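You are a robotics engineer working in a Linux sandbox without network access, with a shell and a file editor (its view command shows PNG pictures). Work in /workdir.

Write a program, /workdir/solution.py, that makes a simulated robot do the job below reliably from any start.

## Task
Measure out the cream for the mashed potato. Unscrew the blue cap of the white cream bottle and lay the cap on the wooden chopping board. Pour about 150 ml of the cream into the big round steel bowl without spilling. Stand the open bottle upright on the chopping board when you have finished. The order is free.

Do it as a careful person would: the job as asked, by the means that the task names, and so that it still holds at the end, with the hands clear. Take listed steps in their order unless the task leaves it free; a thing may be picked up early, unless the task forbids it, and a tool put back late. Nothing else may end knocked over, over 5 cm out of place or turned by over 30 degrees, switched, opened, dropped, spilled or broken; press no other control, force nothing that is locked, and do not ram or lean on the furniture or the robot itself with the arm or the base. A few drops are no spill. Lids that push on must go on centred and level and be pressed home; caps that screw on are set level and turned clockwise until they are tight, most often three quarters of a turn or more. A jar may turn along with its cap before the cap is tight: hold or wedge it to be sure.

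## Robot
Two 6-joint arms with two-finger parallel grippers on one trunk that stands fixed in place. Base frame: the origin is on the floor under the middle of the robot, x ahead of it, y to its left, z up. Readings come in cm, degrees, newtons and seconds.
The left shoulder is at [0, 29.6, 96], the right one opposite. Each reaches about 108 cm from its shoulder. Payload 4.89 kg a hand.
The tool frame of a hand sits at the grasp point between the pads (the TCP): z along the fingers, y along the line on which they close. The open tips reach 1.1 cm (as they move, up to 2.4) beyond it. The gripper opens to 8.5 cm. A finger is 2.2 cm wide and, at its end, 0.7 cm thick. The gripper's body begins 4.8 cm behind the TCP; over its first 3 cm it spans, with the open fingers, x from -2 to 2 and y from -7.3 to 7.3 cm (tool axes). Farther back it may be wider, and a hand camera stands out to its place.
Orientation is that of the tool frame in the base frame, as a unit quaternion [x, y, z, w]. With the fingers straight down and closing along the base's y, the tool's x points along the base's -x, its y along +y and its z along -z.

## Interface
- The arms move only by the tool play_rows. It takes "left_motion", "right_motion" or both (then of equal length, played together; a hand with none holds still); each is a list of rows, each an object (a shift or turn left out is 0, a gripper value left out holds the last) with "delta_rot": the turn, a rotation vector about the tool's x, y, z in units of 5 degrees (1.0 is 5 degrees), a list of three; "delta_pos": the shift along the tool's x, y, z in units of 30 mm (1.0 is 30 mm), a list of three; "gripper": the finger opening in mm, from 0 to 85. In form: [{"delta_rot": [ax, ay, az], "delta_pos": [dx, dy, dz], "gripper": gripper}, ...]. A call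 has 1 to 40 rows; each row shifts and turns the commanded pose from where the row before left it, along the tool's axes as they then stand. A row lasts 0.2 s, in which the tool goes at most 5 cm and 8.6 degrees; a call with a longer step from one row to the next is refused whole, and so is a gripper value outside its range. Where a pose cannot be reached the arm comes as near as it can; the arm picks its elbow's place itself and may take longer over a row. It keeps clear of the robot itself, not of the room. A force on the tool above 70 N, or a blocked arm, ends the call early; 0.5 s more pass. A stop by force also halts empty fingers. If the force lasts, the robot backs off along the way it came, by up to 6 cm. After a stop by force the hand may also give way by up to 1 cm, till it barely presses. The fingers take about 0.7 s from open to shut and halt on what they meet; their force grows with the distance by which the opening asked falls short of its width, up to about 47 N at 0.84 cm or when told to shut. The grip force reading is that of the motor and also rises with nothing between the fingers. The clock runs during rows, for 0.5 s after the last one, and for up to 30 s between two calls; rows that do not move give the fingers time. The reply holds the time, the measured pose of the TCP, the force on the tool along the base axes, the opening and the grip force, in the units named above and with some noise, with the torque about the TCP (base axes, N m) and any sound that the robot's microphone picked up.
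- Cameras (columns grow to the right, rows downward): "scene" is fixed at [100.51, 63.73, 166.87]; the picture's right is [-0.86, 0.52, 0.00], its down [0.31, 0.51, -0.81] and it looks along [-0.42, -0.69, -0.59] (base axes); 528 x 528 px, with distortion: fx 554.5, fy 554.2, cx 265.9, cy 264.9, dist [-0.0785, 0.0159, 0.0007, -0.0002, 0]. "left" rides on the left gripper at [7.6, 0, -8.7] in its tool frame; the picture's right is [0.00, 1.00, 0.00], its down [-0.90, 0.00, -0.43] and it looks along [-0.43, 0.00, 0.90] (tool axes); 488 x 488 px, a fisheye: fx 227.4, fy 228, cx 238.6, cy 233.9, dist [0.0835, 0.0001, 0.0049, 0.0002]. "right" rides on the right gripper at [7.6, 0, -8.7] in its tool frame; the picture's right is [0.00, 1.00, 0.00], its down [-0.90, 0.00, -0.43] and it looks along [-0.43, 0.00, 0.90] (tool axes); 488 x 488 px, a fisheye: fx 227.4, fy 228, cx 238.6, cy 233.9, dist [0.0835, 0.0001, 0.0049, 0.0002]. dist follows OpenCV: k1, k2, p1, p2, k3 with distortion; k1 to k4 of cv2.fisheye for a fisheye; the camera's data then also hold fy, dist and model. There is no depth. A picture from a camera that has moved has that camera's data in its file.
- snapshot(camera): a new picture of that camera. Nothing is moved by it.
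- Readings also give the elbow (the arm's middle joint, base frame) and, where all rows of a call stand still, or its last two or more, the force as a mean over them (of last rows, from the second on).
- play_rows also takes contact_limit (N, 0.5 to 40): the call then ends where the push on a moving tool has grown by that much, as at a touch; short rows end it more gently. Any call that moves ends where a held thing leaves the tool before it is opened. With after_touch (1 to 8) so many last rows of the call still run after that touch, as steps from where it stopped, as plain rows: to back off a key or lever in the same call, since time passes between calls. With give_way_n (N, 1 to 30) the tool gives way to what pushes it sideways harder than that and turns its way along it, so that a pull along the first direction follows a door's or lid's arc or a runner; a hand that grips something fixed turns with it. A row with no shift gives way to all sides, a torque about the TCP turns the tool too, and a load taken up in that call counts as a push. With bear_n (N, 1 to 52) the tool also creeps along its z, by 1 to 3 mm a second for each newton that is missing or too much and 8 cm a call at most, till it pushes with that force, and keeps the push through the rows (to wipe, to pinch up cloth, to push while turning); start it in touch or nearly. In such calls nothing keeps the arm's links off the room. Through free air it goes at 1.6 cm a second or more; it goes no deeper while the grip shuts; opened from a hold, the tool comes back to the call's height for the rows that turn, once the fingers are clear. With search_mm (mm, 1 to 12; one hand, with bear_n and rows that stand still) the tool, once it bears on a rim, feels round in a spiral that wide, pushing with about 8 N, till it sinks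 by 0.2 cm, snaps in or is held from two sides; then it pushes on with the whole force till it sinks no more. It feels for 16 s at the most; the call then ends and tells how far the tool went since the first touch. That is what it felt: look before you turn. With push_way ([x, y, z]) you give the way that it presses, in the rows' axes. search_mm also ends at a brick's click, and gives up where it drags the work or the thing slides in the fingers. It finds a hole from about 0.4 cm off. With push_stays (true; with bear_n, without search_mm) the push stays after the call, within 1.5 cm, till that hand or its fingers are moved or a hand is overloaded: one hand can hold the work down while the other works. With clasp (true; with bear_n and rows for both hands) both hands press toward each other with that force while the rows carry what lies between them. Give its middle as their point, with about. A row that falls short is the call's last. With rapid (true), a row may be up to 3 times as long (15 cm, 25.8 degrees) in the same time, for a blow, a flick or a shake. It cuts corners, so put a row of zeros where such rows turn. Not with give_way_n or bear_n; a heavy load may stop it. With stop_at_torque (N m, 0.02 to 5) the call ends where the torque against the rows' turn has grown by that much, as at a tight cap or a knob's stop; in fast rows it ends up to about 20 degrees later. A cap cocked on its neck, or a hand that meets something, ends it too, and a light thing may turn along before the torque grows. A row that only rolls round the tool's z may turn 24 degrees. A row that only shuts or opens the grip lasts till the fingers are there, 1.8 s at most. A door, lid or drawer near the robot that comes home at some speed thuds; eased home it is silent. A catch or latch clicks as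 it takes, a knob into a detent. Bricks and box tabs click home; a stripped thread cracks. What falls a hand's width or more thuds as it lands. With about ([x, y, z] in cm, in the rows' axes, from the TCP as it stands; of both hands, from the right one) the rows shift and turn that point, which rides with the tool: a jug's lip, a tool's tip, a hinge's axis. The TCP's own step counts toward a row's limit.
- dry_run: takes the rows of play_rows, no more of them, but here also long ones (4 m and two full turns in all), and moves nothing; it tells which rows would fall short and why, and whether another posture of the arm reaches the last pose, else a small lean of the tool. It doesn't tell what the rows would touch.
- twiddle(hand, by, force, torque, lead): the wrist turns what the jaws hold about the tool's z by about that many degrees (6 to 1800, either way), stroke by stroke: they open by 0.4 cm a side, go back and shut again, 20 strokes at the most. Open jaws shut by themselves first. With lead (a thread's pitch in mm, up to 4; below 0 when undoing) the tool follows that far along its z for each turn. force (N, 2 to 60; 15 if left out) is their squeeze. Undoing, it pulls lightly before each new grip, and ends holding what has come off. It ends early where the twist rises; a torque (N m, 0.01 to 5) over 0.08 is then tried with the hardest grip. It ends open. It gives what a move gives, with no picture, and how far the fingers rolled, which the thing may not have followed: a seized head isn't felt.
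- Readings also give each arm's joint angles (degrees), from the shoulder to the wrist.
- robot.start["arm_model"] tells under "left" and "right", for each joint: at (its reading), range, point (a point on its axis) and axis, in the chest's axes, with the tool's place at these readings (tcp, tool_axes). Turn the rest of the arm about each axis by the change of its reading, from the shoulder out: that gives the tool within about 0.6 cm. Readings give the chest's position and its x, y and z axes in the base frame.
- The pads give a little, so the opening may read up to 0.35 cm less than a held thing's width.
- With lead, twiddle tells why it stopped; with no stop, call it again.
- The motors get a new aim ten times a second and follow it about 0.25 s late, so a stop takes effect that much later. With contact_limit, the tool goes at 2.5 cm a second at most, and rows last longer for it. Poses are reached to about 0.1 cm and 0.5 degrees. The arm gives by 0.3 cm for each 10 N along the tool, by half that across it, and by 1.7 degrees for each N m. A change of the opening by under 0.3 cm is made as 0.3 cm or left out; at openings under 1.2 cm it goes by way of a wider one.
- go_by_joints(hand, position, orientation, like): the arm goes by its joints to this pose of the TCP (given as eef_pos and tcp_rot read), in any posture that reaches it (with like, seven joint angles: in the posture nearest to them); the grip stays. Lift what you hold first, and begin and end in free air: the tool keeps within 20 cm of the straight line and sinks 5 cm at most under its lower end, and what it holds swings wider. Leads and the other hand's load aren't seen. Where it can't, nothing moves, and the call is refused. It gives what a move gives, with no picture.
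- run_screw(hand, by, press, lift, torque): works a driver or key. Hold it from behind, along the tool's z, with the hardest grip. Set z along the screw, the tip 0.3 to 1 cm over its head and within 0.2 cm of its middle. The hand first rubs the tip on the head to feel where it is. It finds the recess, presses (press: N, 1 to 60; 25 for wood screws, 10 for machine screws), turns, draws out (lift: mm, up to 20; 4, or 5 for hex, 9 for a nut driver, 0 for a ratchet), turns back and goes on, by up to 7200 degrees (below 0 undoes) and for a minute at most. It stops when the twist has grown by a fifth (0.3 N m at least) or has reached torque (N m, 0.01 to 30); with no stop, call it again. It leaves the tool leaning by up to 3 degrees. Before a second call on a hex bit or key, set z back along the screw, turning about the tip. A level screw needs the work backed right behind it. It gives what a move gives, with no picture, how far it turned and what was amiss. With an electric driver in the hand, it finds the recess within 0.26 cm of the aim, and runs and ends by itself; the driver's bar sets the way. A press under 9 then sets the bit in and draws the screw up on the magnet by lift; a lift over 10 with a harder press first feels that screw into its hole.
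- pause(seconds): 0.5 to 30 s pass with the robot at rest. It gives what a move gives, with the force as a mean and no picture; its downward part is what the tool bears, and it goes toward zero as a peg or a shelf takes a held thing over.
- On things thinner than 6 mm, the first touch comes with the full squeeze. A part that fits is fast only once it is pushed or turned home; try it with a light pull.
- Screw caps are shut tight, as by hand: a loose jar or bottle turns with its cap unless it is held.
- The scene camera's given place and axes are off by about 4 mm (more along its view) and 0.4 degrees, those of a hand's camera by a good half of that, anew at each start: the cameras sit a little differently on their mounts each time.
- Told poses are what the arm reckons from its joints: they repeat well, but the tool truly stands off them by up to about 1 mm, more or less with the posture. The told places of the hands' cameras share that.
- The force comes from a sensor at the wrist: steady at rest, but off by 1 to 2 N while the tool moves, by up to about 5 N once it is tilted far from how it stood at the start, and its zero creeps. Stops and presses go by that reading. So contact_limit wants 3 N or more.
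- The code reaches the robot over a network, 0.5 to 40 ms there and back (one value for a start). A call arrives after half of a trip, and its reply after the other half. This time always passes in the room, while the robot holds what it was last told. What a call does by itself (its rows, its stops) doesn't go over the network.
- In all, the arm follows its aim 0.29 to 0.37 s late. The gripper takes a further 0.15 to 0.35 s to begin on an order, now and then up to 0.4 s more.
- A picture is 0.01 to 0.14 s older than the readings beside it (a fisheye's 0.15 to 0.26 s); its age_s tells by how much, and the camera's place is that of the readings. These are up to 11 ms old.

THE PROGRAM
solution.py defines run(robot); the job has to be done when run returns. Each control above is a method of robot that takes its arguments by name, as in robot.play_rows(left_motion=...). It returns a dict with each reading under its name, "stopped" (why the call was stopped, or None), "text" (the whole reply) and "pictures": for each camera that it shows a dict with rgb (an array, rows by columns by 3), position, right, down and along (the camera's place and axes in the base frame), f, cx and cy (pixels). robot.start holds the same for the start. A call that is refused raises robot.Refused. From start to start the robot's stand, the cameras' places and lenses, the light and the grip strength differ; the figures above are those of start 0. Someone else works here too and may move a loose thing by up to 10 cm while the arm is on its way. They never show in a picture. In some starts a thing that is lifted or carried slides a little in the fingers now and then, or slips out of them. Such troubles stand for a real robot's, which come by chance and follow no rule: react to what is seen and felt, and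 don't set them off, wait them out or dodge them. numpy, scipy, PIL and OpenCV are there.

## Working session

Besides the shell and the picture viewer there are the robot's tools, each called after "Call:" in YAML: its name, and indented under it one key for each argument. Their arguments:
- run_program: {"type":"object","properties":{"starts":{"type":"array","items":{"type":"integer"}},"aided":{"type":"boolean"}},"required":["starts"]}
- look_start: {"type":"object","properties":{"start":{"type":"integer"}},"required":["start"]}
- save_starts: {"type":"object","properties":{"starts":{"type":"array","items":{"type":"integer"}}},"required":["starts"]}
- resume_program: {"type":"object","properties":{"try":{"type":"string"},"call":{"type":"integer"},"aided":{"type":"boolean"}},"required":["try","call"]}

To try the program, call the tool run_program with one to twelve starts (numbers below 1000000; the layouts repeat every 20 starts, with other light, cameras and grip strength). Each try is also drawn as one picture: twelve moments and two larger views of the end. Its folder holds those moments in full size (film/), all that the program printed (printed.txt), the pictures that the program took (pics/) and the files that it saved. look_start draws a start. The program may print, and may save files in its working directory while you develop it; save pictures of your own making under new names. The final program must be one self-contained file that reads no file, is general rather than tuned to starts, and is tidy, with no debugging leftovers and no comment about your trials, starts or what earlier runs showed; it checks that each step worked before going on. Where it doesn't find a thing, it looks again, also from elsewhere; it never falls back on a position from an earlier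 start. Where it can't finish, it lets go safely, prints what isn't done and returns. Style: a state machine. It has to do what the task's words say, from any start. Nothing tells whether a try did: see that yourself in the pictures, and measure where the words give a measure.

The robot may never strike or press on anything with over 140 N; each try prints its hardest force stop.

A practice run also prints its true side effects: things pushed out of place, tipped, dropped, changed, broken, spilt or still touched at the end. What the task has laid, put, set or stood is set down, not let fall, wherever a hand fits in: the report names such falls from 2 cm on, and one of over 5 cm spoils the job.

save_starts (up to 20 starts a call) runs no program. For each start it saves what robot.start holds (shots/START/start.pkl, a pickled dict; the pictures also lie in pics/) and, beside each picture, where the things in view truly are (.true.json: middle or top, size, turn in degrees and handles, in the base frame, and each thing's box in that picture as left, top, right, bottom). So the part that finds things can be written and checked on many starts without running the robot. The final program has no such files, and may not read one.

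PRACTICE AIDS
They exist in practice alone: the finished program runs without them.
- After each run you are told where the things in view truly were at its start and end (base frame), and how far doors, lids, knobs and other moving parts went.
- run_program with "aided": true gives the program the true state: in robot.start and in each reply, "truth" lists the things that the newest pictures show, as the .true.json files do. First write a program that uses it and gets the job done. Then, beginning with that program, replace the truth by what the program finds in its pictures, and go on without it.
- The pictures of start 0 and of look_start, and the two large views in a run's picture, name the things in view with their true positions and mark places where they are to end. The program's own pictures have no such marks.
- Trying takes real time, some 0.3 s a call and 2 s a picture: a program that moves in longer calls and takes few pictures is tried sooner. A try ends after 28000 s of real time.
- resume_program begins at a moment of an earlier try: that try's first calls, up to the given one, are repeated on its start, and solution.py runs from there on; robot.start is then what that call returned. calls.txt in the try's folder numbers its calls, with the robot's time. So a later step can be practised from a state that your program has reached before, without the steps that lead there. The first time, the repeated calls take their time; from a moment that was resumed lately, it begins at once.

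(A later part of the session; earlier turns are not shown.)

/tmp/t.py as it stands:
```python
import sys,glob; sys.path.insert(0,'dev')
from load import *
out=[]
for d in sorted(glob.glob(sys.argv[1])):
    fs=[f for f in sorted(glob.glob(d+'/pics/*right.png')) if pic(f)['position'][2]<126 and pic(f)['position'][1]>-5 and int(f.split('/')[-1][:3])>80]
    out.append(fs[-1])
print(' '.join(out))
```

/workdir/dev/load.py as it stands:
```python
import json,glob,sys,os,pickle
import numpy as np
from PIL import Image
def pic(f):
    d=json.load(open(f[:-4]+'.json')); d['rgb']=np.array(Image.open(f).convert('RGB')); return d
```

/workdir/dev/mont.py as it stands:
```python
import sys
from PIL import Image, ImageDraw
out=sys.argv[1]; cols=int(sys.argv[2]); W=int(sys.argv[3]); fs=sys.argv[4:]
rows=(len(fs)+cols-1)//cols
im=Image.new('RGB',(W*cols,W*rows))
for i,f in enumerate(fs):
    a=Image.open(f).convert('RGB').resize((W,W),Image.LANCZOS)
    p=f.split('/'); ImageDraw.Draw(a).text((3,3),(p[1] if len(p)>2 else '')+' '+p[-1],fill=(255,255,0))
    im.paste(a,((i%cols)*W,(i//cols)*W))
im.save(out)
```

View /workdir/view/a.png

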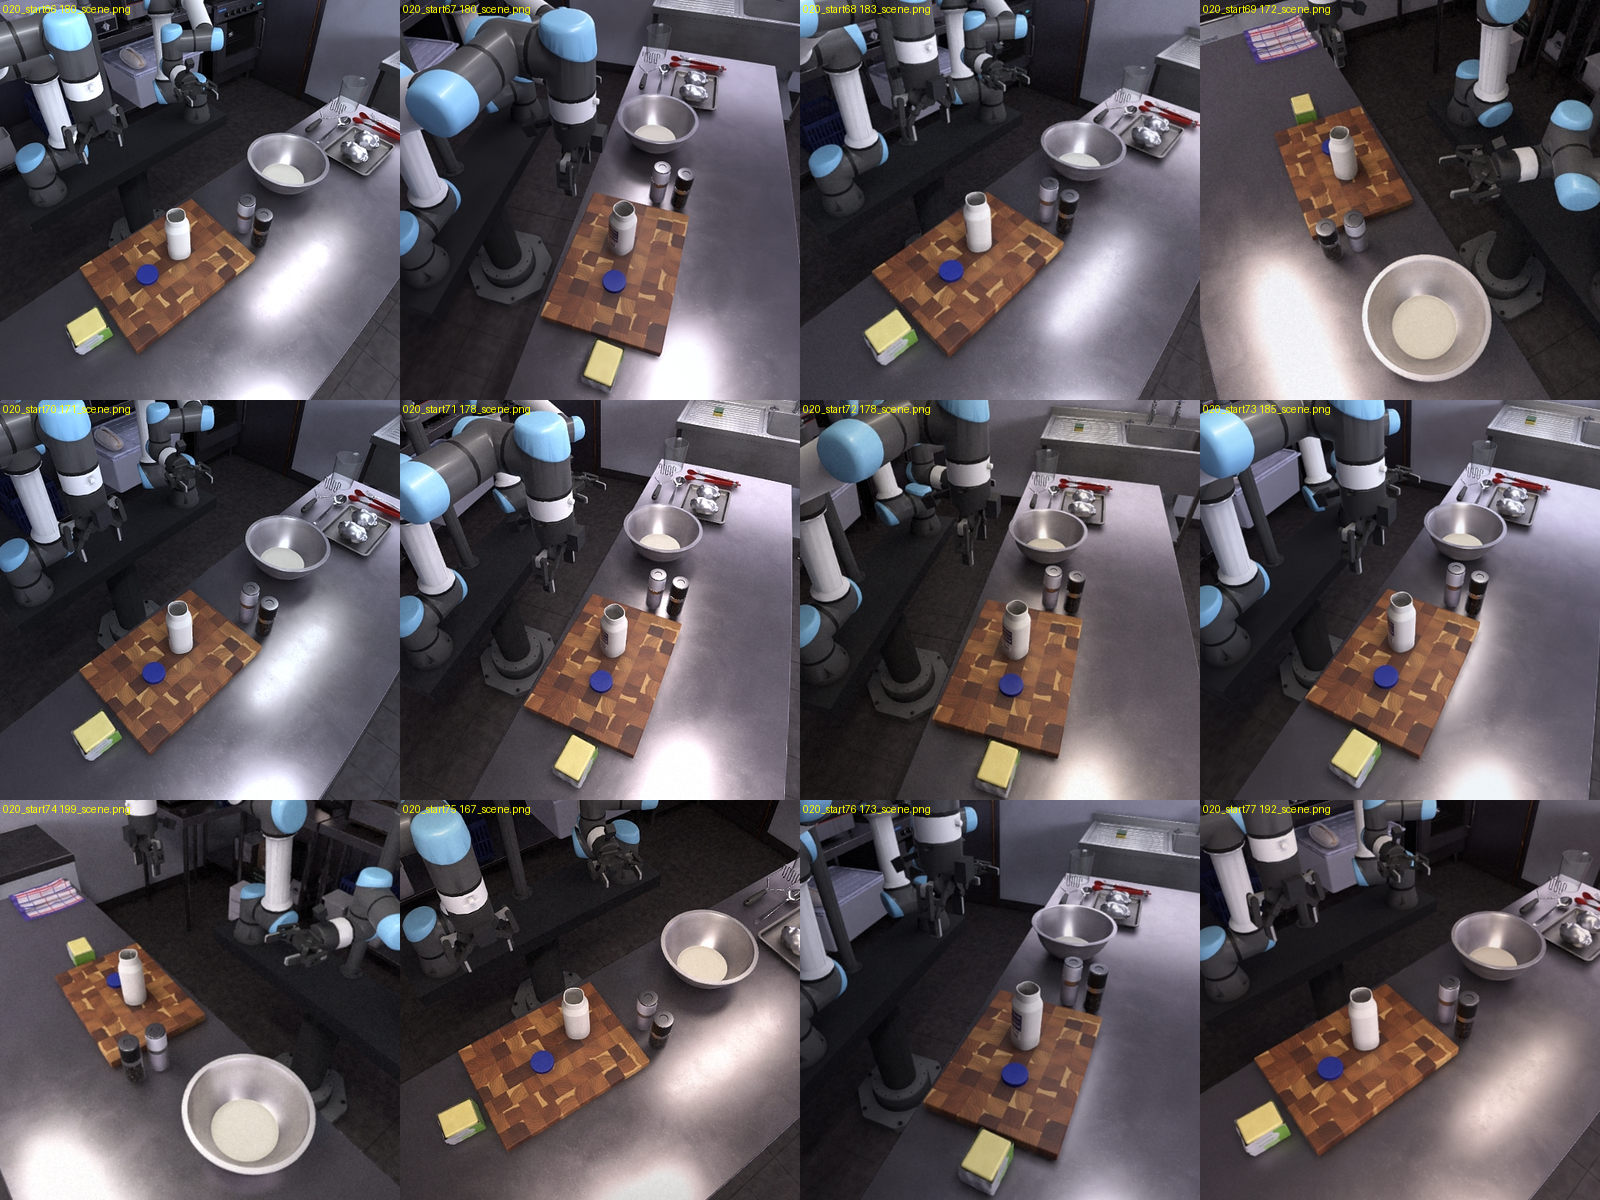

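View /workdir/view/b.png

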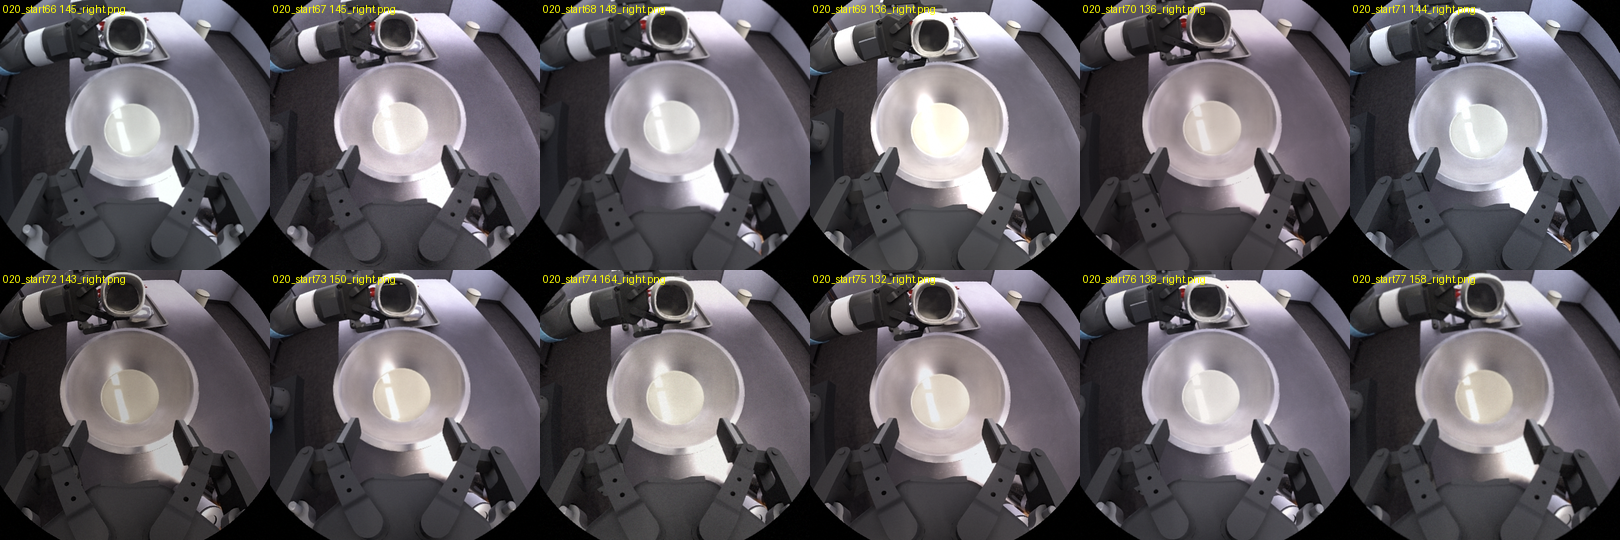

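```bash
cd /workdir && for s in 74 75; do sed -n 48,72p runs/020_start$s/calls.txt | tr '\n' ';'; echo; ls runs/020_start$s/pics | grep png | sed -n 24,42p | tr '\n' ' '; echo; done; P=runs/020_start74/pics; Q=runs/020_start75/pics; python dev/mont.py view/a.png 4 380 $(ls $P/*.png | sed -n 30,37p) $(ls runs/020_start75/film/*.png | sed -n 5,8p)
```

```text
48 43.4 s play_rows;49 68.0 s twiddle;50 69.7 s play_rows;51 74.9 s play_rows;52 77.2 s play_rows;53 78.2 s pause;54 79.6 s play_rows;55 81.8 s play_rows;56 85.0 s play_rows;57 86.1 s pause;58 86.1 s snapshot;59 86.1 s snapshot;60 87.0 s play_rows;61 87.0 s snapshot;62 88.0 s play_rows;63 89.0 s play_rows;64 91.4 s play_rows;65 92.4 s pause;66 92.5 s snapshot;67 92.5 s snapshot;68 93.8 s play_rows;69 94.8 s pause;70 94.8 s snapshot;71 94.9 s snapshot;72 100.5 s play_rows;
043_right.png 044_scene.png 047_right.png 048_left.png 064_right.png 065_scene.png 067_left.png 073_right.png 074_scene.png 077_left.png 078_left.png 082_left.png 083_left.png 086_left.png 087_left.png 091_left.png 092_left.png 095_left.png 099_left.png 
48 44.0 s play_rows;49 68.9 s twiddle;50 70.6 s play_rows;51 75.7 s play_rows;52 76.7 s pause;53 78.5 s play_rows;54 80.6 s play_rows;55 83.8 s play_rows;56 83.8 s snapshot;57 84.8 s play_rows;58 85.8 s pause;59 85.8 s snapshot;60 88.7 s play_rows;61 89.7 s pause;62 89.7 s snapshot;63 90.6 s play_rows;64 94.8 s play_rows;65 95.8 s pause;66 95.8 s snapshot;67 101.9 s play_rows;68 102.9 s pause;69 102.9 s snapshot;70 106.4 s play_rows;71 106.4 s snapshot;72 107.3 s play_rows;
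044_right.png 045_scene.png 048_right.png 049_left.png 063_left.png 066_left.png 070_left.png 075_left.png 079_right.png 081_right.png 084_right.png 086_right.png 088_right.png 090_right.png 092_right.png 094_right.png 096_right.png 099_right.png 101_right.png 
```

View /workdir/view/a.png

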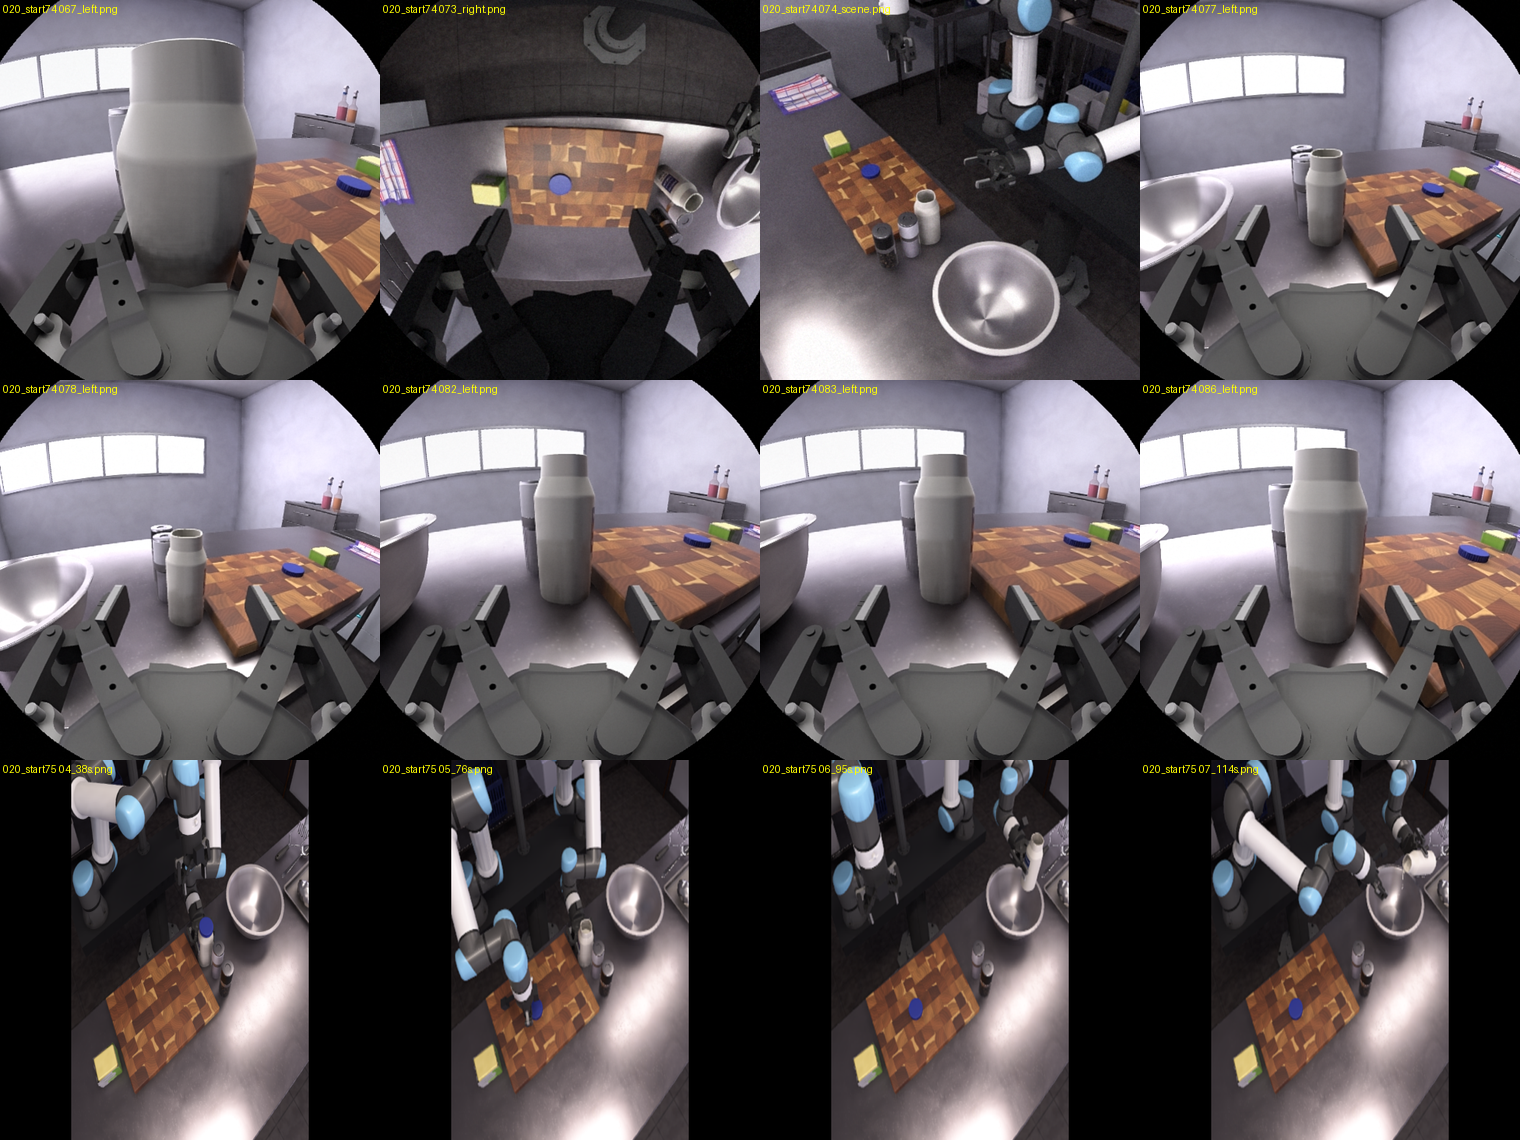

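Call:
run_program:
  starts: [78,79,80,81,82,83,84,85,86,87,88,89]

```text
start 78: the program ran to its end; ended at 178 s after 154 calls; force stops 0; side effects: none; picture: runs/021_start78/film.png
truly, at the start (base frame, cm): cream bottle middle [65.8, -3.5, 98.7], turned 65.0 degrees; steel mixing bowl middle [68.0, 27.0, 95.9], turned 90.0 degrees; chopping board top [68.0, -29.8, 93.2], turned 90.0 degrees; cream cap middle [65.8, -3.5, 107.0], turned 65.0 degrees; end-grain chopping board middle [68.0, -29.8, 91.6], turned 88.0 degrees; salt mill head middle [73.5, -2.0, 102.2], turned to 0.0 degrees (shut 0.0, open 360.0); salt mill middle [73.5, -2.0, 94.9], turned 90.0 degrees; pepper mill head middle [80.8, -2.8, 102.2], turned to 0.0 degrees (shut 0.0, open 360.0)
truly, at the end (base frame, cm): cream bottle middle [66.3, -24.3, 102.0], turned 55.0 degrees; steel mixing bowl middle [68.0, 27.0, 95.9], turned 90.0 degrees; chopping board top [68.0, -29.8, 93.2], turned 90.0 degrees; salt mill head middle [73.5, -2.0, 102.2], turned to 0.0 degrees (shut 0.0, open 360.0); cream cap middle [67.7, -36.3, 94.0], turned -44.0 degrees; salt mill middle [73.5, -2.0, 94.9], turned 90.0 degrees; end-grain chopping board middle [68.0, -29.8, 91.6], turned 88.0 degrees; pepper mill head middle [80.8, -2.8, 102.2], turned to 0.0 degrees (shut 0.0, open 360.0); pepper mill middle [80.8, -2.8, 94.9], turned 90.0 degrees
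truly, parts that move: salt mill head turns from 0 (shut) to 360 (open) degrees: 0 at the start, 0 to 0 on the way, 0 at the end; pepper mill head turns from 0 (shut) to 360 (open) degrees: 0 at the start, 0 to 0 on the way, 0 at the end
All done. The bowl holds about 150 ml.

start 79: the program ran to its end; ended at 196 s after 163 calls; force stops 0; side effects: none; picture: runs/021_start79/film.png
truly, at the start (base frame, cm): cream bottle middle [65.8, -3.5, 98.7], turned 65.0 degrees; steel mixing bowl middle [68.0, 27.0, 95.9], turned 90.0 degrees; chopping board top [68.0, -29.8, 93.2], turned 90.0 degrees; cream cap middle [65.8, -3.5, 107.0], turned 65.0 degrees
truly, at the end (base frame, cm): cream bottle middle [67.3, -26.7, 102.0], turned 53.0 degrees; steel mixing bowl middle [68.0, 27.0, 95.9], turned 90.0 degrees; chopping board top [68.0, -29.8, 93.2], turned 90.0 degrees; salt mill head middle [73.5, -2.0, 102.2], turned to 0.0 degrees (shut 0.0, open 360.0); cream cap middle [68.4, -38.6, 94.0], turned -47.0 degrees; salt mill middle [73.5, -2.0, 94.9], turned 90.0 degrees; pepper mill head middle [80.8, -2.8, 102.2], turned to 0.0 degrees (shut 0.0, open 360.0); end-grain chopping board middle [68.0, -29.8, 91.6], turned 88.0 degrees; pepper mill middle [80.8, -2.8, 94.9], turned 90.0 degrees
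truly, parts that move: salt mill head turns from 0 (shut) to 360 (open) degrees: 0 at the start, 0 to 0 on the way, 0 at the end; pepper mill head turns from 0 (shut) to 360 (open) degrees: 0 at the start, 0 to 0 on the way, 0 at the end
All done. The bowl holds about 150 ml.

start 80: the program ran to its end; ended at 183 s after 154 calls; force stops 0; side effects: none; picture: runs/021_start80/film.png
truly, at the start (base frame, cm): cream bottle middle [65.8, -8.5, 98.7], turned 65.0 degrees; steel mixing bowl middle [68.0, 22.0, 95.9], turned 90.0 degrees; chopping board top [68.0, -34.8, 93.2], turned 90.0 degrees; cream cap middle [65.8, -8.5, 107.0], turned 65.0 degrees; salt mill head middle [73.5, -7.0, 102.2], turned to 0.0 degrees (shut 0.0, open 360.0); salt mill middle [73.5, -7.0, 94.9], turned 90.0 degrees
truly, at the end (base frame, cm): cream bottle middle [66.1, -29.4, 102.0], turned 54.0 degrees; steel mixing bowl middle [68.0, 22.0, 95.9], turned 90.0 degrees; chopping board top [68.0, -34.8, 93.2], turned 90.0 degrees; salt mill head middle [73.5, -7.0, 102.2], turned to 0.0 degrees (shut 0.0, open 360.0); cream cap middle [67.4, -41.5, 94.0], turned -47.0 degrees; salt mill middle [73.5, -7.0, 94.9], turned 90.0 degrees; end-grain chopping board middle [68.0, -34.8, 91.6], turned 88.0 degrees; pepper mill head middle [80.8, -7.8, 102.2], turned to 0.0 degrees (shut 0.0, open 360.0); pepper mill middle [80.8, -7.8, 94.9], turned 90.0 degrees
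truly, parts that move: salt mill head turns from 0 (shut) to 360 (open) degrees: 0 at the start, 0 to 0 on the way, 0 at the end; pepper mill head turns from 0 (shut) to 360 (open) degrees: 0 at the start, 0 to 0 on the way, 0 at the end
All done. The bowl holds about 148 ml.

start 81: the program ran to its end; ended at 181 s after 156 calls; force stops 0; side effects: none; picture: runs/021_start81/film.png
truly, at the start (base frame, cm): cream bottle middle [60.8, -3.5, 98.7], turned 65.0 degrees; steel mixing bowl middle [63.0, 27.0, 95.9], turned 90.0 degrees; chopping board top [63.0, -29.8, 93.2], turned 90.0 degrees; cream cap middle [60.8, -3.5, 107.0], turned 65.0 degrees; salt mill head middle [68.5, -2.0, 102.2], turned to 0.0 degrees (shut 0.0, open 360.0)
truly, at the end (base frame, cm): cream bottle middle [62.1, -24.8, 102.0], turned 53.0 degrees; steel mixing bowl middle [63.0, 27.0, 95.9], turned 90.0 degrees; chopping board top [63.0, -29.8, 93.2], turned 90.0 degrees; salt mill head middle [68.5, -2.0, 102.2], turned to 0.0 degrees (shut 0.0, open 360.0); salt mill middle [68.5, -2.0, 94.9], turned 90.0 degrees; pepper mill head middle [75.8, -2.8, 102.2], turned to 0.0 degrees (shut 0.0, open 360.0); cream cap middle [63.7, -36.7, 94.0], turned -46.0 degrees; end-grain chopping board middle [63.0, -29.8, 91.6], turned 88.0 degrees; pepper mill middle [75.8, -2.8, 94.9], turned 90.0 degrees; butter block middle [65.0, -58.2, 93.2]
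truly, parts that move: salt mill head turns from 0 (shut) to 360 (open) degrees: 0 at the start, 0 to 0 on the way, 0 at the end; pepper mill head turns from 0 (shut) to 360 (open) degrees: 0 at the start, 0 to 0 on the way, 0 at the end
All done. The bowl holds about 148 ml.

start 82: the program ran to its end; ended at 180 s after 152 calls; force stops 0; side effects: none; picture: runs/021_start82/film.png
truly, at the start (base frame, cm): cream bottle middle [70.8, -3.5, 98.7], turned 65.0 degrees; steel mixing bowl middle [73.0, 27.0, 95.9], turned 90.0 degrees; chopping board top [73.0, -29.8, 93.2], turned 90.0 degrees; cream cap middle [70.8, -3.5, 107.0], turned 65.0 degrees
truly, at the end (base frame, cm): cream bottle middle [71.8, -25.5, 102.0], turned 56.0 degrees; steel mixing bowl middle [73.0, 27.0, 95.9], turned 90.0 degrees; chopping board top [73.0, -29.8, 93.2], turned 90.0 degrees; salt mill head middle [78.5, -2.0, 102.2], turned to 0.0 degrees (shut 0.0, open 360.0); cream cap middle [73.0, -37.4, 94.0], turned -47.0 degrees; end-grain chopping board middle [73.0, -29.8, 91.6], turned 88.0 degrees; salt mill middle [78.5, -2.0, 94.9], turned 90.0 degrees; pepper mill head middle [85.8, -2.8, 102.2], turned to 0.0 degrees (shut 0.0, open 360.0)
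truly, parts that move: salt mill head turns from 0 (shut) to 360 (open) degrees: 0 at the start, 0 to 0 on the way, 0 at the end; pepper mill head turns from 0 (shut) to 360 (open) degrees: 0 at the start, 0 to 0 on the way, 0 at the end
All done. The bowl holds about 150 ml.

start 83: the program ran to its end; ended at 182 s after 156 calls; force stops 0; side effects: none; picture: runs/021_start83/film.png
truly, at the start (base frame, cm): cream bottle middle [65.8, -3.5, 98.7], turned 65.0 degrees; steel mixing bowl middle [68.0, 27.0, 95.9], turned 90.0 degrees; chopping board top [68.0, -29.8, 93.2], turned 90.0 degrees; cream cap middle [65.8, -3.5, 107.0], turned 65.0 degrees; end-grain chopping board middle [68.0, -29.8, 91.6], turned 87.0 degrees; salt mill head middle [73.5, -2.0, 102.2], turned to 0.0 degrees (shut 0.0, open 360.0)
truly, at the end (base frame, cm): cream bottle middle [66.8, -24.8, 102.0], turned 54.0 degrees; steel mixing bowl middle [68.0, 27.0, 95.9], turned 90.0 degrees; chopping board top [68.0, -29.8, 93.2], turned 90.0 degrees; salt mill head middle [73.5, -2.0, 102.2], turned to 0.0 degrees (shut 0.0, open 360.0); cream cap middle [68.2, -37.0, 94.0], turned -45.0 degrees; salt mill middle [73.5, -2.0, 94.9], turned 90.0 degrees; end-grain chopping board middle [68.0, -29.8, 91.6], turned 87.0 degrees; pepper mill head middle [80.8, -2.8, 102.2], turned to 0.0 degrees (shut 0.0, open 360.0); pepper mill middle [80.8, -2.8, 94.9], turned 90.0 degrees
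truly, parts that move: salt mill head turns from 0 (shut) to 360 (open) degrees: 0 at the start, 0 to 0 on the way, 0 at the end; pepper mill head turns from 0 (shut) to 360 (open) degrees: 0 at the start, 0 to 0 on the way, 0 at the end
All done. The bowl holds about 150 ml.

start 84: the program ran to its end; ended at 194 s after 163 calls; force stops 0; side effects: none; picture: runs/021_start84/film.png
truly, at the start (base frame, cm): cream bottle middle [65.8, -8.5, 98.7], turned 65.0 degrees; steel mixing bowl middle [68.0, 22.0, 95.9], turned 90.0 degrees; chopping board top [68.0, -34.8, 93.2], turned 90.0 degrees; cream cap middle [65.8, -8.5, 107.0], turned 65.0 degrees
truly, at the end (base frame, cm): cream bottle middle [66.9, -28.6, 102.0], turned 53.0 degrees; steel mixing bowl middle [68.0, 22.0, 95.9], turned 90.0 degrees; chopping board top [68.0, -34.8, 93.2], turned 90.0 degrees; salt mill head middle [73.5, -7.0, 102.2], turned to 0.0 degrees (shut 0.0, open 360.0); cream cap middle [67.5, -41.8, 94.0], turned -48.0 degrees; salt mill middle [73.5, -7.0, 94.9], turned 90.0 degrees; end-grain chopping board middle [68.0, -34.8, 91.6], turned 88.0 degrees; pepper mill head middle [80.8, -7.8, 102.2], turned to 0.0 degrees (shut 0.0, open 360.0); pepper mill middle [80.8, -7.8, 94.9], turned 90.0 degrees
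truly, parts that move: salt mill head turns from 0 (shut) to 360 (open) degrees: 0 at the start, 0 to 0 on the way, 0 at the end; pepper mill head turns from 0 (shut) to 360 (open) degrees: 0 at the start, 0 to 0 on the way, 0 at the end
All done. The bowl holds about 149 ml.

start 85: the program ran to its end; ended at 197 s after 165 calls; force stops 0; side effects: none; picture: runs/021_start85/film.png
truly, at the start (base frame, cm): cream bottle middle [60.8, -3.5, 98.7], turned 65.0 degrees; steel mixing bowl middle [63.0, 27.0, 95.9], turned 90.0 degrees; chopping board top [63.0, -29.8, 93.2], turned 90.0 degrees; cream cap middle [60.8, -3.5, 107.0], turned 65.0 degrees; salt mill head middle [68.5, -2.0, 102.2], turned to 0.0 degrees (shut 0.0, open 360.0)
truly, at the end (base frame, cm): cream bottle middle [61.1, -25.6, 102.0], turned 51.0 degrees; steel mixing bowl middle [63.0, 27.0, 95.9], turned 90.0 degrees; chopping board top [63.0, -29.8, 93.2], turned 90.0 degrees; salt mill head middle [68.5, -2.0, 102.2], turned to 0.0 degrees (shut 0.0, open 360.0); salt mill middle [68.5, -2.0, 94.9], turned 90.0 degrees; pepper mill head middle [75.8, -2.8, 102.2], turned to 0.0 degrees (shut 0.0, open 360.0); cream cap middle [62.5, -37.6, 94.0], turned -48.0 degrees; end-grain chopping board middle [63.0, -29.8, 91.6], turned 88.0 degrees; pepper mill middle [75.8, -2.8, 94.9], turned 90.0 degrees; butter block middle [65.0, -58.2, 93.2]
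truly, parts that move: salt mill head turns from 0 (shut) to 360 (open) degrees: 0 at the start, 0 to 0 on the way, 0 at the end; pepper mill head turns from 0 (shut) to 360 (open) degrees: 0 at the start, 0 to 0 on the way, 0 at the end
All done. The bowl holds about 149 ml.

start 86: the program ran to its end; ended at 188 s after 155 calls; force stops 0; side effects: none; picture: runs/021_start86/film.png
truly, at the start (base frame, cm): cream bottle middle [70.8, -3.5, 98.7], turned 65.0 degrees; steel mixing bowl middle [73.0, 27.0, 95.9], turned 90.0 degrees; chopping board top [73.0, -29.8, 93.2], turned 90.0 degrees; cream cap middle [70.8, -3.5, 107.0], turned 65.0 degrees; end-grain chopping board middle [73.0, -29.8, 91.6], turned 88.0 degrees; salt mill head middle [78.5, -2.0, 102.2], turned to 0.0 degrees (shut 0.0, open 360.0)
truly, at the end (base frame, cm): cream bottle middle [72.7, -25.3, 102.0], turned 56.0 degrees; steel mixing bowl middle [73.0, 27.0, 95.9], turned 90.0 degrees; chopping board top [73.0, -29.8, 93.2], turned 90.0 degrees; salt mill head middle [78.5, -2.0, 102.2], turned to 0.0 degrees (shut 0.0, open 360.0); cream cap middle [73.9, -37.6, 94.0], turned -47.0 degrees; end-grain chopping board middle [73.0, -29.8, 91.6], turned 88.0 degrees; salt mill middle [78.5, -2.0, 94.9], turned 90.0 degrees; pepper mill head middle [85.8, -2.8, 102.2], turned to 0.0 degrees (shut 0.0, open 360.0)
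truly, parts that move: salt mill head turns from 0 (shut) to 360 (open) degrees: 0 at the start, 0 to 0 on the way, 0 at the end; pepper mill head turns from 0 (shut) to 360 (open) degrees: 0 at the start, 0 to 0 on the way, 0 at the end
All done. The bowl holds about 149 ml.

start 87: the program ran to its end; ended at 185 s after 157 calls; force stops 0; side effects: none; picture: runs/021_start87/film.png
truly, at the start (base frame, cm): cream bottle middle [65.8, -3.5, 98.7], turned 65.0 degrees; steel mixing bowl middle [68.0, 27.0, 95.9], turned 90.0 degrees; chopping board top [68.0, -29.8, 93.2], turned 90.0 degrees; cream cap middle [65.8, -3.5, 107.0], turned 65.0 degrees; end-grain chopping board middle [68.0, -29.8, 91.6], turned 87.0 degrees; salt mill head middle [73.5, -2.0, 102.2], turned to 0.0 degrees (shut 0.0, open 360.0)
truly, at the end (base frame, cm): cream bottle middle [67.2, -24.9, 102.0], turned 55.0 degrees; steel mixing bowl middle [68.0, 27.0, 95.9], turned 90.0 degrees; chopping board top [68.0, -29.8, 93.2], turned 90.0 degrees; salt mill head middle [73.5, -2.0, 102.2], turned to 0.0 degrees (shut 0.0, open 360.0); cream cap middle [68.0, -36.5, 94.0], turned -47.0 degrees; salt mill middle [73.5, -2.0, 94.9], turned 90.0 degrees; end-grain chopping board middle [68.0, -29.8, 91.6], turned 88.0 degrees; pepper mill head middle [80.8, -2.8, 102.2], turned to 0.0 degrees (shut 0.0, open 360.0); pepper mill middle [80.8, -2.8, 94.9], turned 90.0 degrees
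truly, parts that move: salt mill head turns from 0 (shut) to 360 (open) degrees: 0 at the start, 0 to 0 on the way, 0 at the end; pepper mill head turns from 0 (shut) to 360 (open) degrees: 0 at the start, 0 to 0 on the way, 0 at the end
All done. The bowl holds about 148 ml.

start 88: the program ran to its end; ended at 190 s after 162 calls; force stops 0; side effects: none; picture: runs/021_start88/film.png
truly, at the start (base frame, cm): cream bottle middle [65.8, -8.5, 98.7], turned 65.0 degrees; steel mixing bowl middle [68.0, 22.0, 95.9], turned 90.0 degrees; chopping board top [68.0, -34.8, 93.2], turned 90.0 degrees; cream cap middle [65.8, -8.5, 107.0], turned 65.0 degrees; salt mill head middle [73.5, -7.0, 102.2], turned to 0.0 degrees (shut 0.0, open 360.0); end-grain chopping board middle [68.0, -34.8, 91.6], turned 87.0 degrees; salt mill middle [73.5, -7.0, 94.9], turned 90.0 degrees; pepper mill head middle [80.8, -7.8, 102.2], turned to 0.0 degrees (shut 0.0, open 360.0)
truly, at the end (base frame, cm): cream bottle middle [67.0, -28.5, 102.0], turned 53.0 degrees; steel mixing bowl middle [68.0, 22.0, 95.9], turned 90.0 degrees; chopping board top [68.0, -34.8, 93.2], turned 90.0 degrees; salt mill head middle [73.5, -7.0, 102.2], turned to 0.0 degrees (shut 0.0, open 360.0); cream cap middle [68.1, -40.3, 94.0], turned -46.0 degrees; salt mill middle [73.5, -7.0, 94.9], turned 90.0 degrees; end-grain chopping board middle [68.0, -34.8, 91.6], turned 88.0 degrees; pepper mill head middle [80.8, -7.8, 102.2], turned to 0.0 degrees (shut 0.0, open 360.0); pepper mill middle [80.8, -7.8, 94.9], turned 90.0 degrees
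truly, parts that move: salt mill head turns from 0 (shut) to 360 (open) degrees: 0 at the start, 0 to 0 on the way, 0 at the end; pepper mill head turns from 0 (shut) to 360 (open) degrees: 0 at the start, 0 to 0 on the way, 0 at the end
All done. The bowl holds about 153 ml.

start 89: the program ran to its end; ended at 186 s after 157 calls; force stops 0; side effects: none; picture: runs/021_start89/film.png
truly, at the start (base frame, cm): cream bottle middle [60.8, -3.5, 98.7], turned 65.0 degrees; steel mixing bowl middle [63.0, 27.0, 95.9], turned 90.0 degrees; chopping board top [63.0, -29.8, 93.2], turned 90.0 degrees; cream cap middle [60.8, -3.5, 107.0], turned 65.0 degrees; salt mill head middle [68.5, -2.0, 102.2], turned to 0.0 degrees (shut 0.0, open 360.0); salt mill middle [68.5, -2.0, 94.9], turned 90.0 degrees
truly, at the end (base frame, cm): cream bottle middle [62.4, -25.1, 102.0], turned 52.0 degrees; steel mixing bowl middle [63.0, 27.0, 95.9], turned 90.0 degrees; chopping board top [63.0, -29.8, 93.2], turned 90.0 degrees; salt mill head middle [68.5, -2.0, 102.2], turned to 0.0 degrees (shut 0.0, open 360.0); salt mill middle [68.5, -2.0, 94.9], turned 90.0 degrees; pepper mill head middle [75.8, -2.8, 102.2], turned to 0.0 degrees (shut 0.0, open 360.0); cream cap middle [62.4, -36.6, 94.0], turned -53.0 degrees; end-grain chopping board middle [63.0, -29.8, 91.6], turned 88.0 degrees; pepper mill middle [75.8, -2.8, 94.9], turned 90.0 degrees; butter block middle [65.0, -58.2, 93.2]
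truly, parts that move: salt mill head turns from 0 (shut) to 360 (open) degrees: 0 at the start, 0 to 0 on the way, 0 at the end; pepper mill head turns from 0 (shut) to 360 (open) degrees: 0 at the start, 0 to 0 on the way, 0 at the end
All done. The bowl holds about 149 ml.
```

```bash
cd /workdir; fs=""; for d in runs/021_start*; do fs="$fs $(ls $d/pics/*scene.png | tail -1)"; done; python dev/mont.py view/a.png 4 400 $fs; python dev/mont.py view/b.png 6 270 $(python /tmp/t.py 'runs/021_*')
cmp solution.py dev/v4.py && cmp solution.py runs/021_start89/solution.py && echo same
for d in runs/02[01]_*; do echo -n "${d#runs/}:$(ls $d/pics/*left.png | wc -l) "; done; echo; grep -n "#" solution.py | cut -c1-130
```

```text
same
020_start66:15 020_start67:15 020_start68:15 020_start69:15 020_start70:15 020_start71:15 020_start72:15 020_start73:15 020_start74:24 020_start75:15 020_start76:15 020_start77:23 021_start78:15 021_start79:15 021_start80:15 021_start81:15 021_start82:15 021_start83:15 021_start84:15 021_start85:15 021_start86:15 021_start87:15 021_start88:15 021_start89:15 
15:# Sizes of the things (cm).
86:# ---- the cap
163:# ---- edges: the open bottle, the bowl's rim, the mills
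172:# Straight edges of an open finger's pad in the tool frame; the other finger mirrors them.
293:# ---- the board
322:# ---- the cream in the bowl
324:POOL_DEPTH = 10.2       # of the pool's surface under the rim
325:# The bowl's shape: the radius of a pool at rest, and the ml in it.
359:# ---- moving
362:TIP_REACH = 1.8         # of the finger tips beyond the TCP while they hold the cap
363:# Balls (x, y, z in the tool frame, radius) that cover a hand and its way in, from the side or from above.
417:        self.carrying = {}          # the hands with a load, and how wide it was when taken
542:# ---- the job
544:TARGET = 150.0          # ml
545:TOLERANCE = 4.0         # ml short of the target that need no topping up
546:RESERVE = 34.0          # ml short of the target at which the steady pour ends
547:HEAPING = 0.45          # cm by which a pool that is being poured into is narrower than at rest
548:ML_PER_DEGREE = 14.0    # that leave the bottle as it is tipped further
549:POUR_LEAD = 3.5         # degrees by which the steady pour is ahead of the tilt at which the flow stops
550:DIP = 0.9               # a dash of n ml takes a dip of DIP * sqrt(n) degrees past that tilt
552:GRIP_HEIGHT = 7.5       # of the left fingers over the bottle's foot
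553:SLIDE_LIMIT = 1.5       # cm that the bottle may slide before it is taken anew
557:# The left hand level, its wrist turned over so that the camera rides on top.
562:MOST_VISITS = 8         # to any one state
571:        self.counter = None         # the height of the work top
572:        self.rim = None             # the middle of the bowl's rim
573:        self.board = None           # the middle of the board's top and the way of its length
575:        self.foot = None            # where the bottle last stood
576:        self.hold = None            # the bottle's foot in the left tool's frame
579:        self.brim = FIRST_TILT      # the tilt at which the cream stands at the lip
580:        self.dip = None             # the tilt of a dash that is yet to be gauged
613:    # -- finding things
686:    # -- small deeds
817:    # -- states
859:        if rim is not None:     # the left arm may hide it
861:        if self.capped:         # an open bottle's mouth looks like a mill's top
954:            self.hold[0] = -BOTTLE_HEIGHT       # the lowest that it can hang
```

View /workdir/view/a.png

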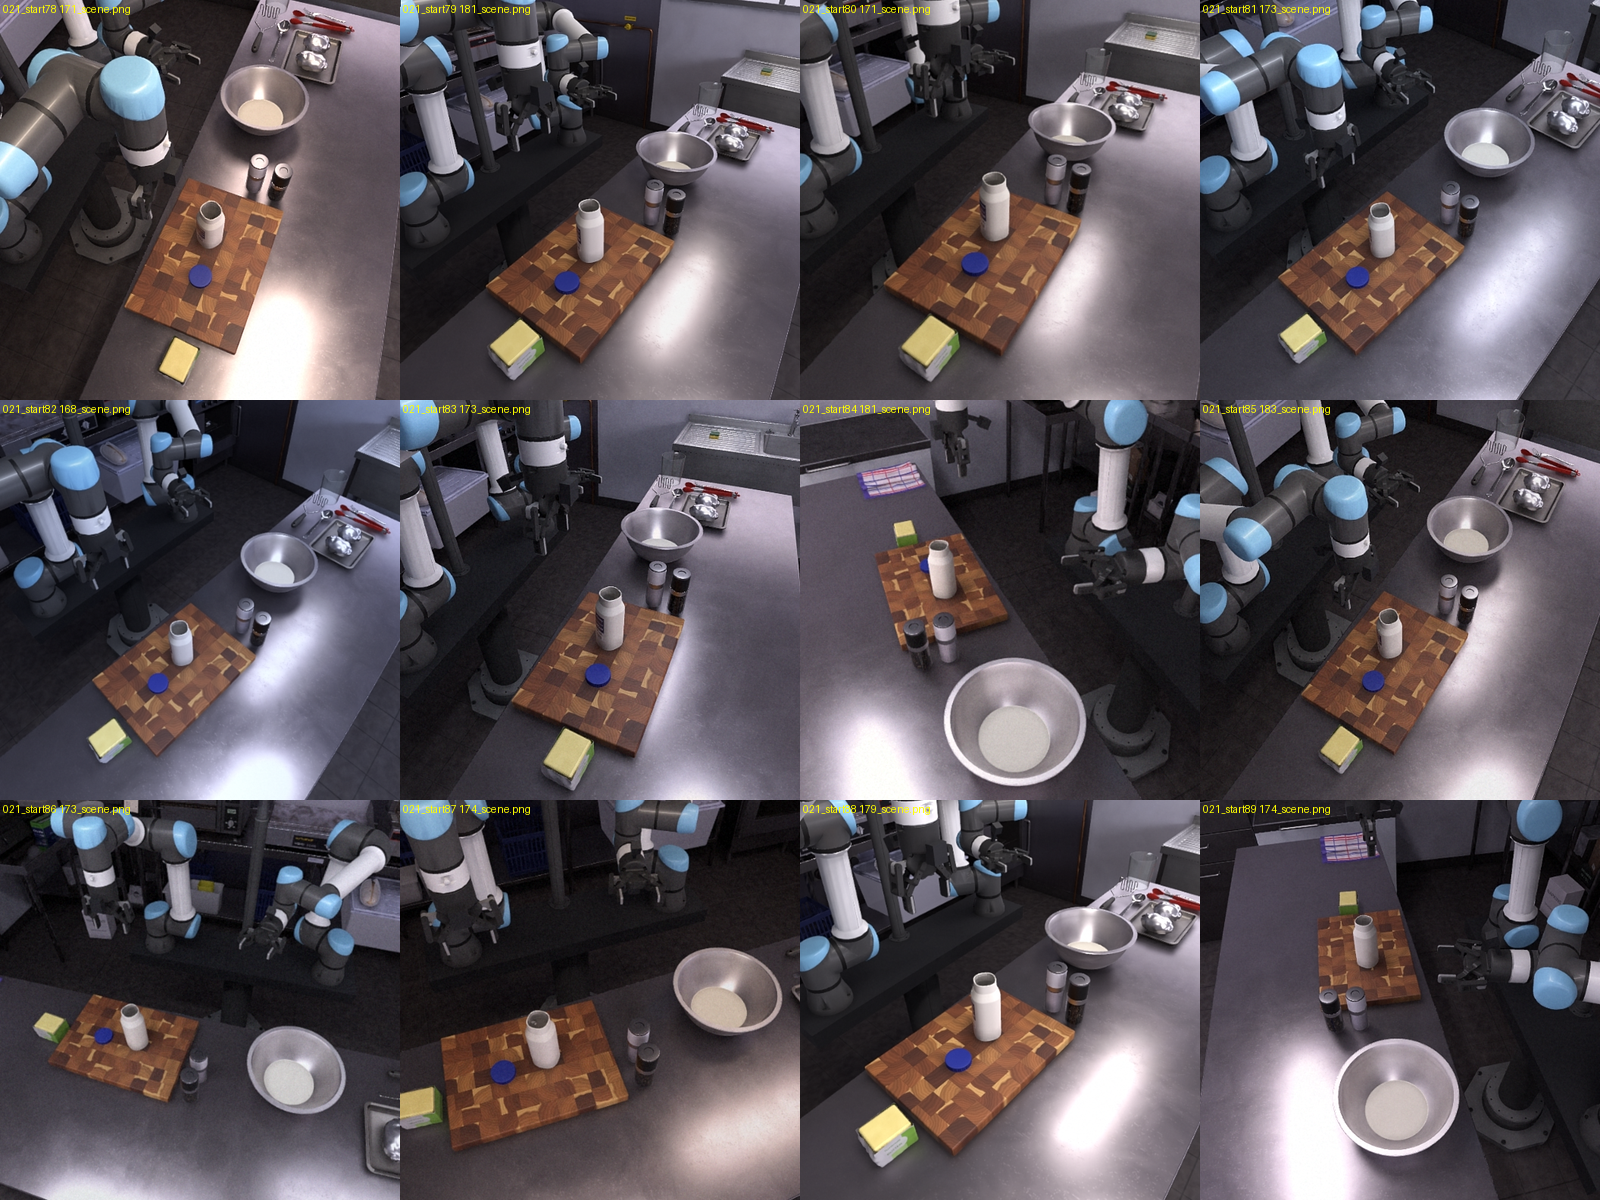

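View /workdir/view/b.png

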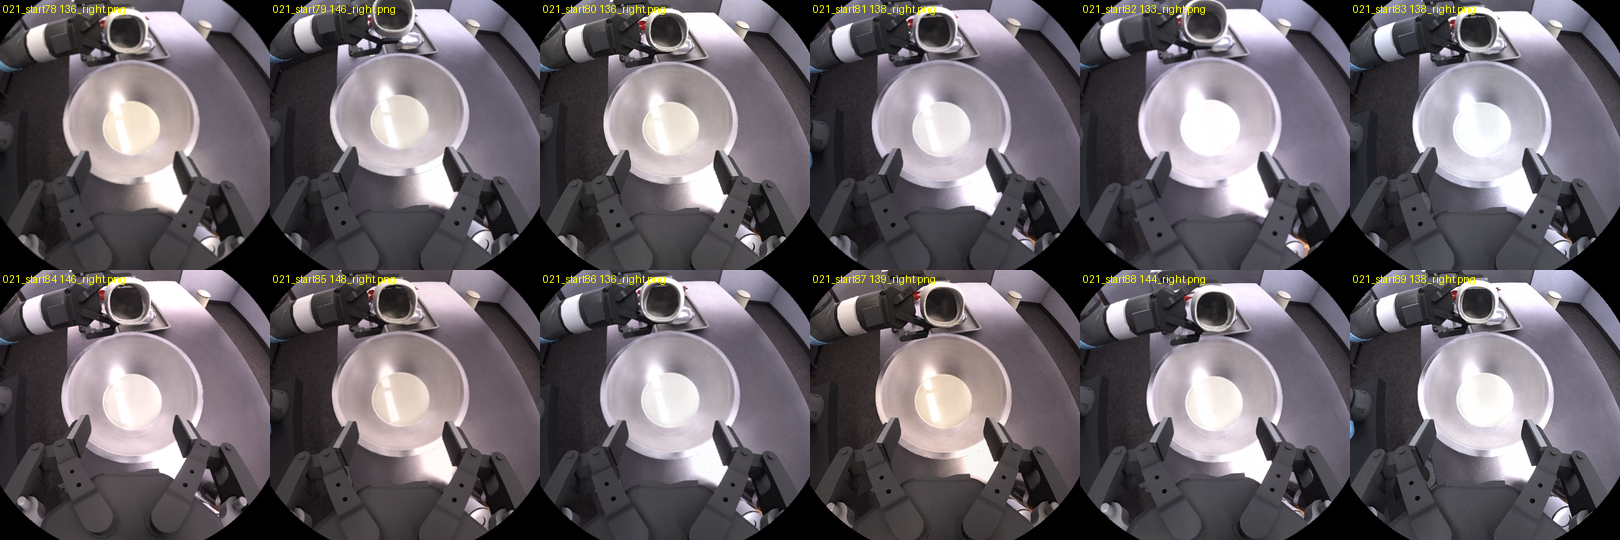

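```bash
cd /workdir && ls runs/020_start77/pics/*left.png | xargs -n1 basename | tr '\n' ' '; python dev/mont.py view/a.png 4 300 $(ls runs/020_start77/pics/*left.png | sed -n 9,12p) $(ls runs/020_start77/pics/*left.png | sed -n 16,19p)
```

```text
000_left.png 005_left.png 020_left.png 026_left.png 031_left.png 036_left.png 040_left.png 048_left.png 067_left.png 070_left.png 082_left.png 083_left.png 087_left.png 088_left.png 092_left.png 093_left.png 098_left.png 102_left.png 105_left.png 110_left.png 165_left.png 173_left.png 182_left.png 
```

View /workdir/view/a.png

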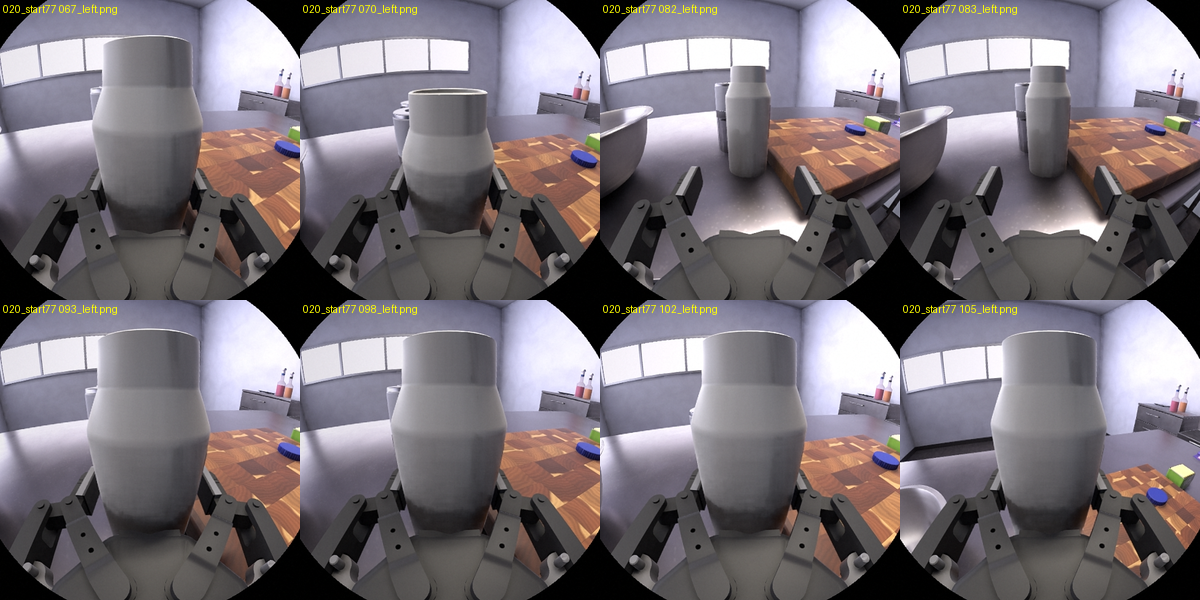

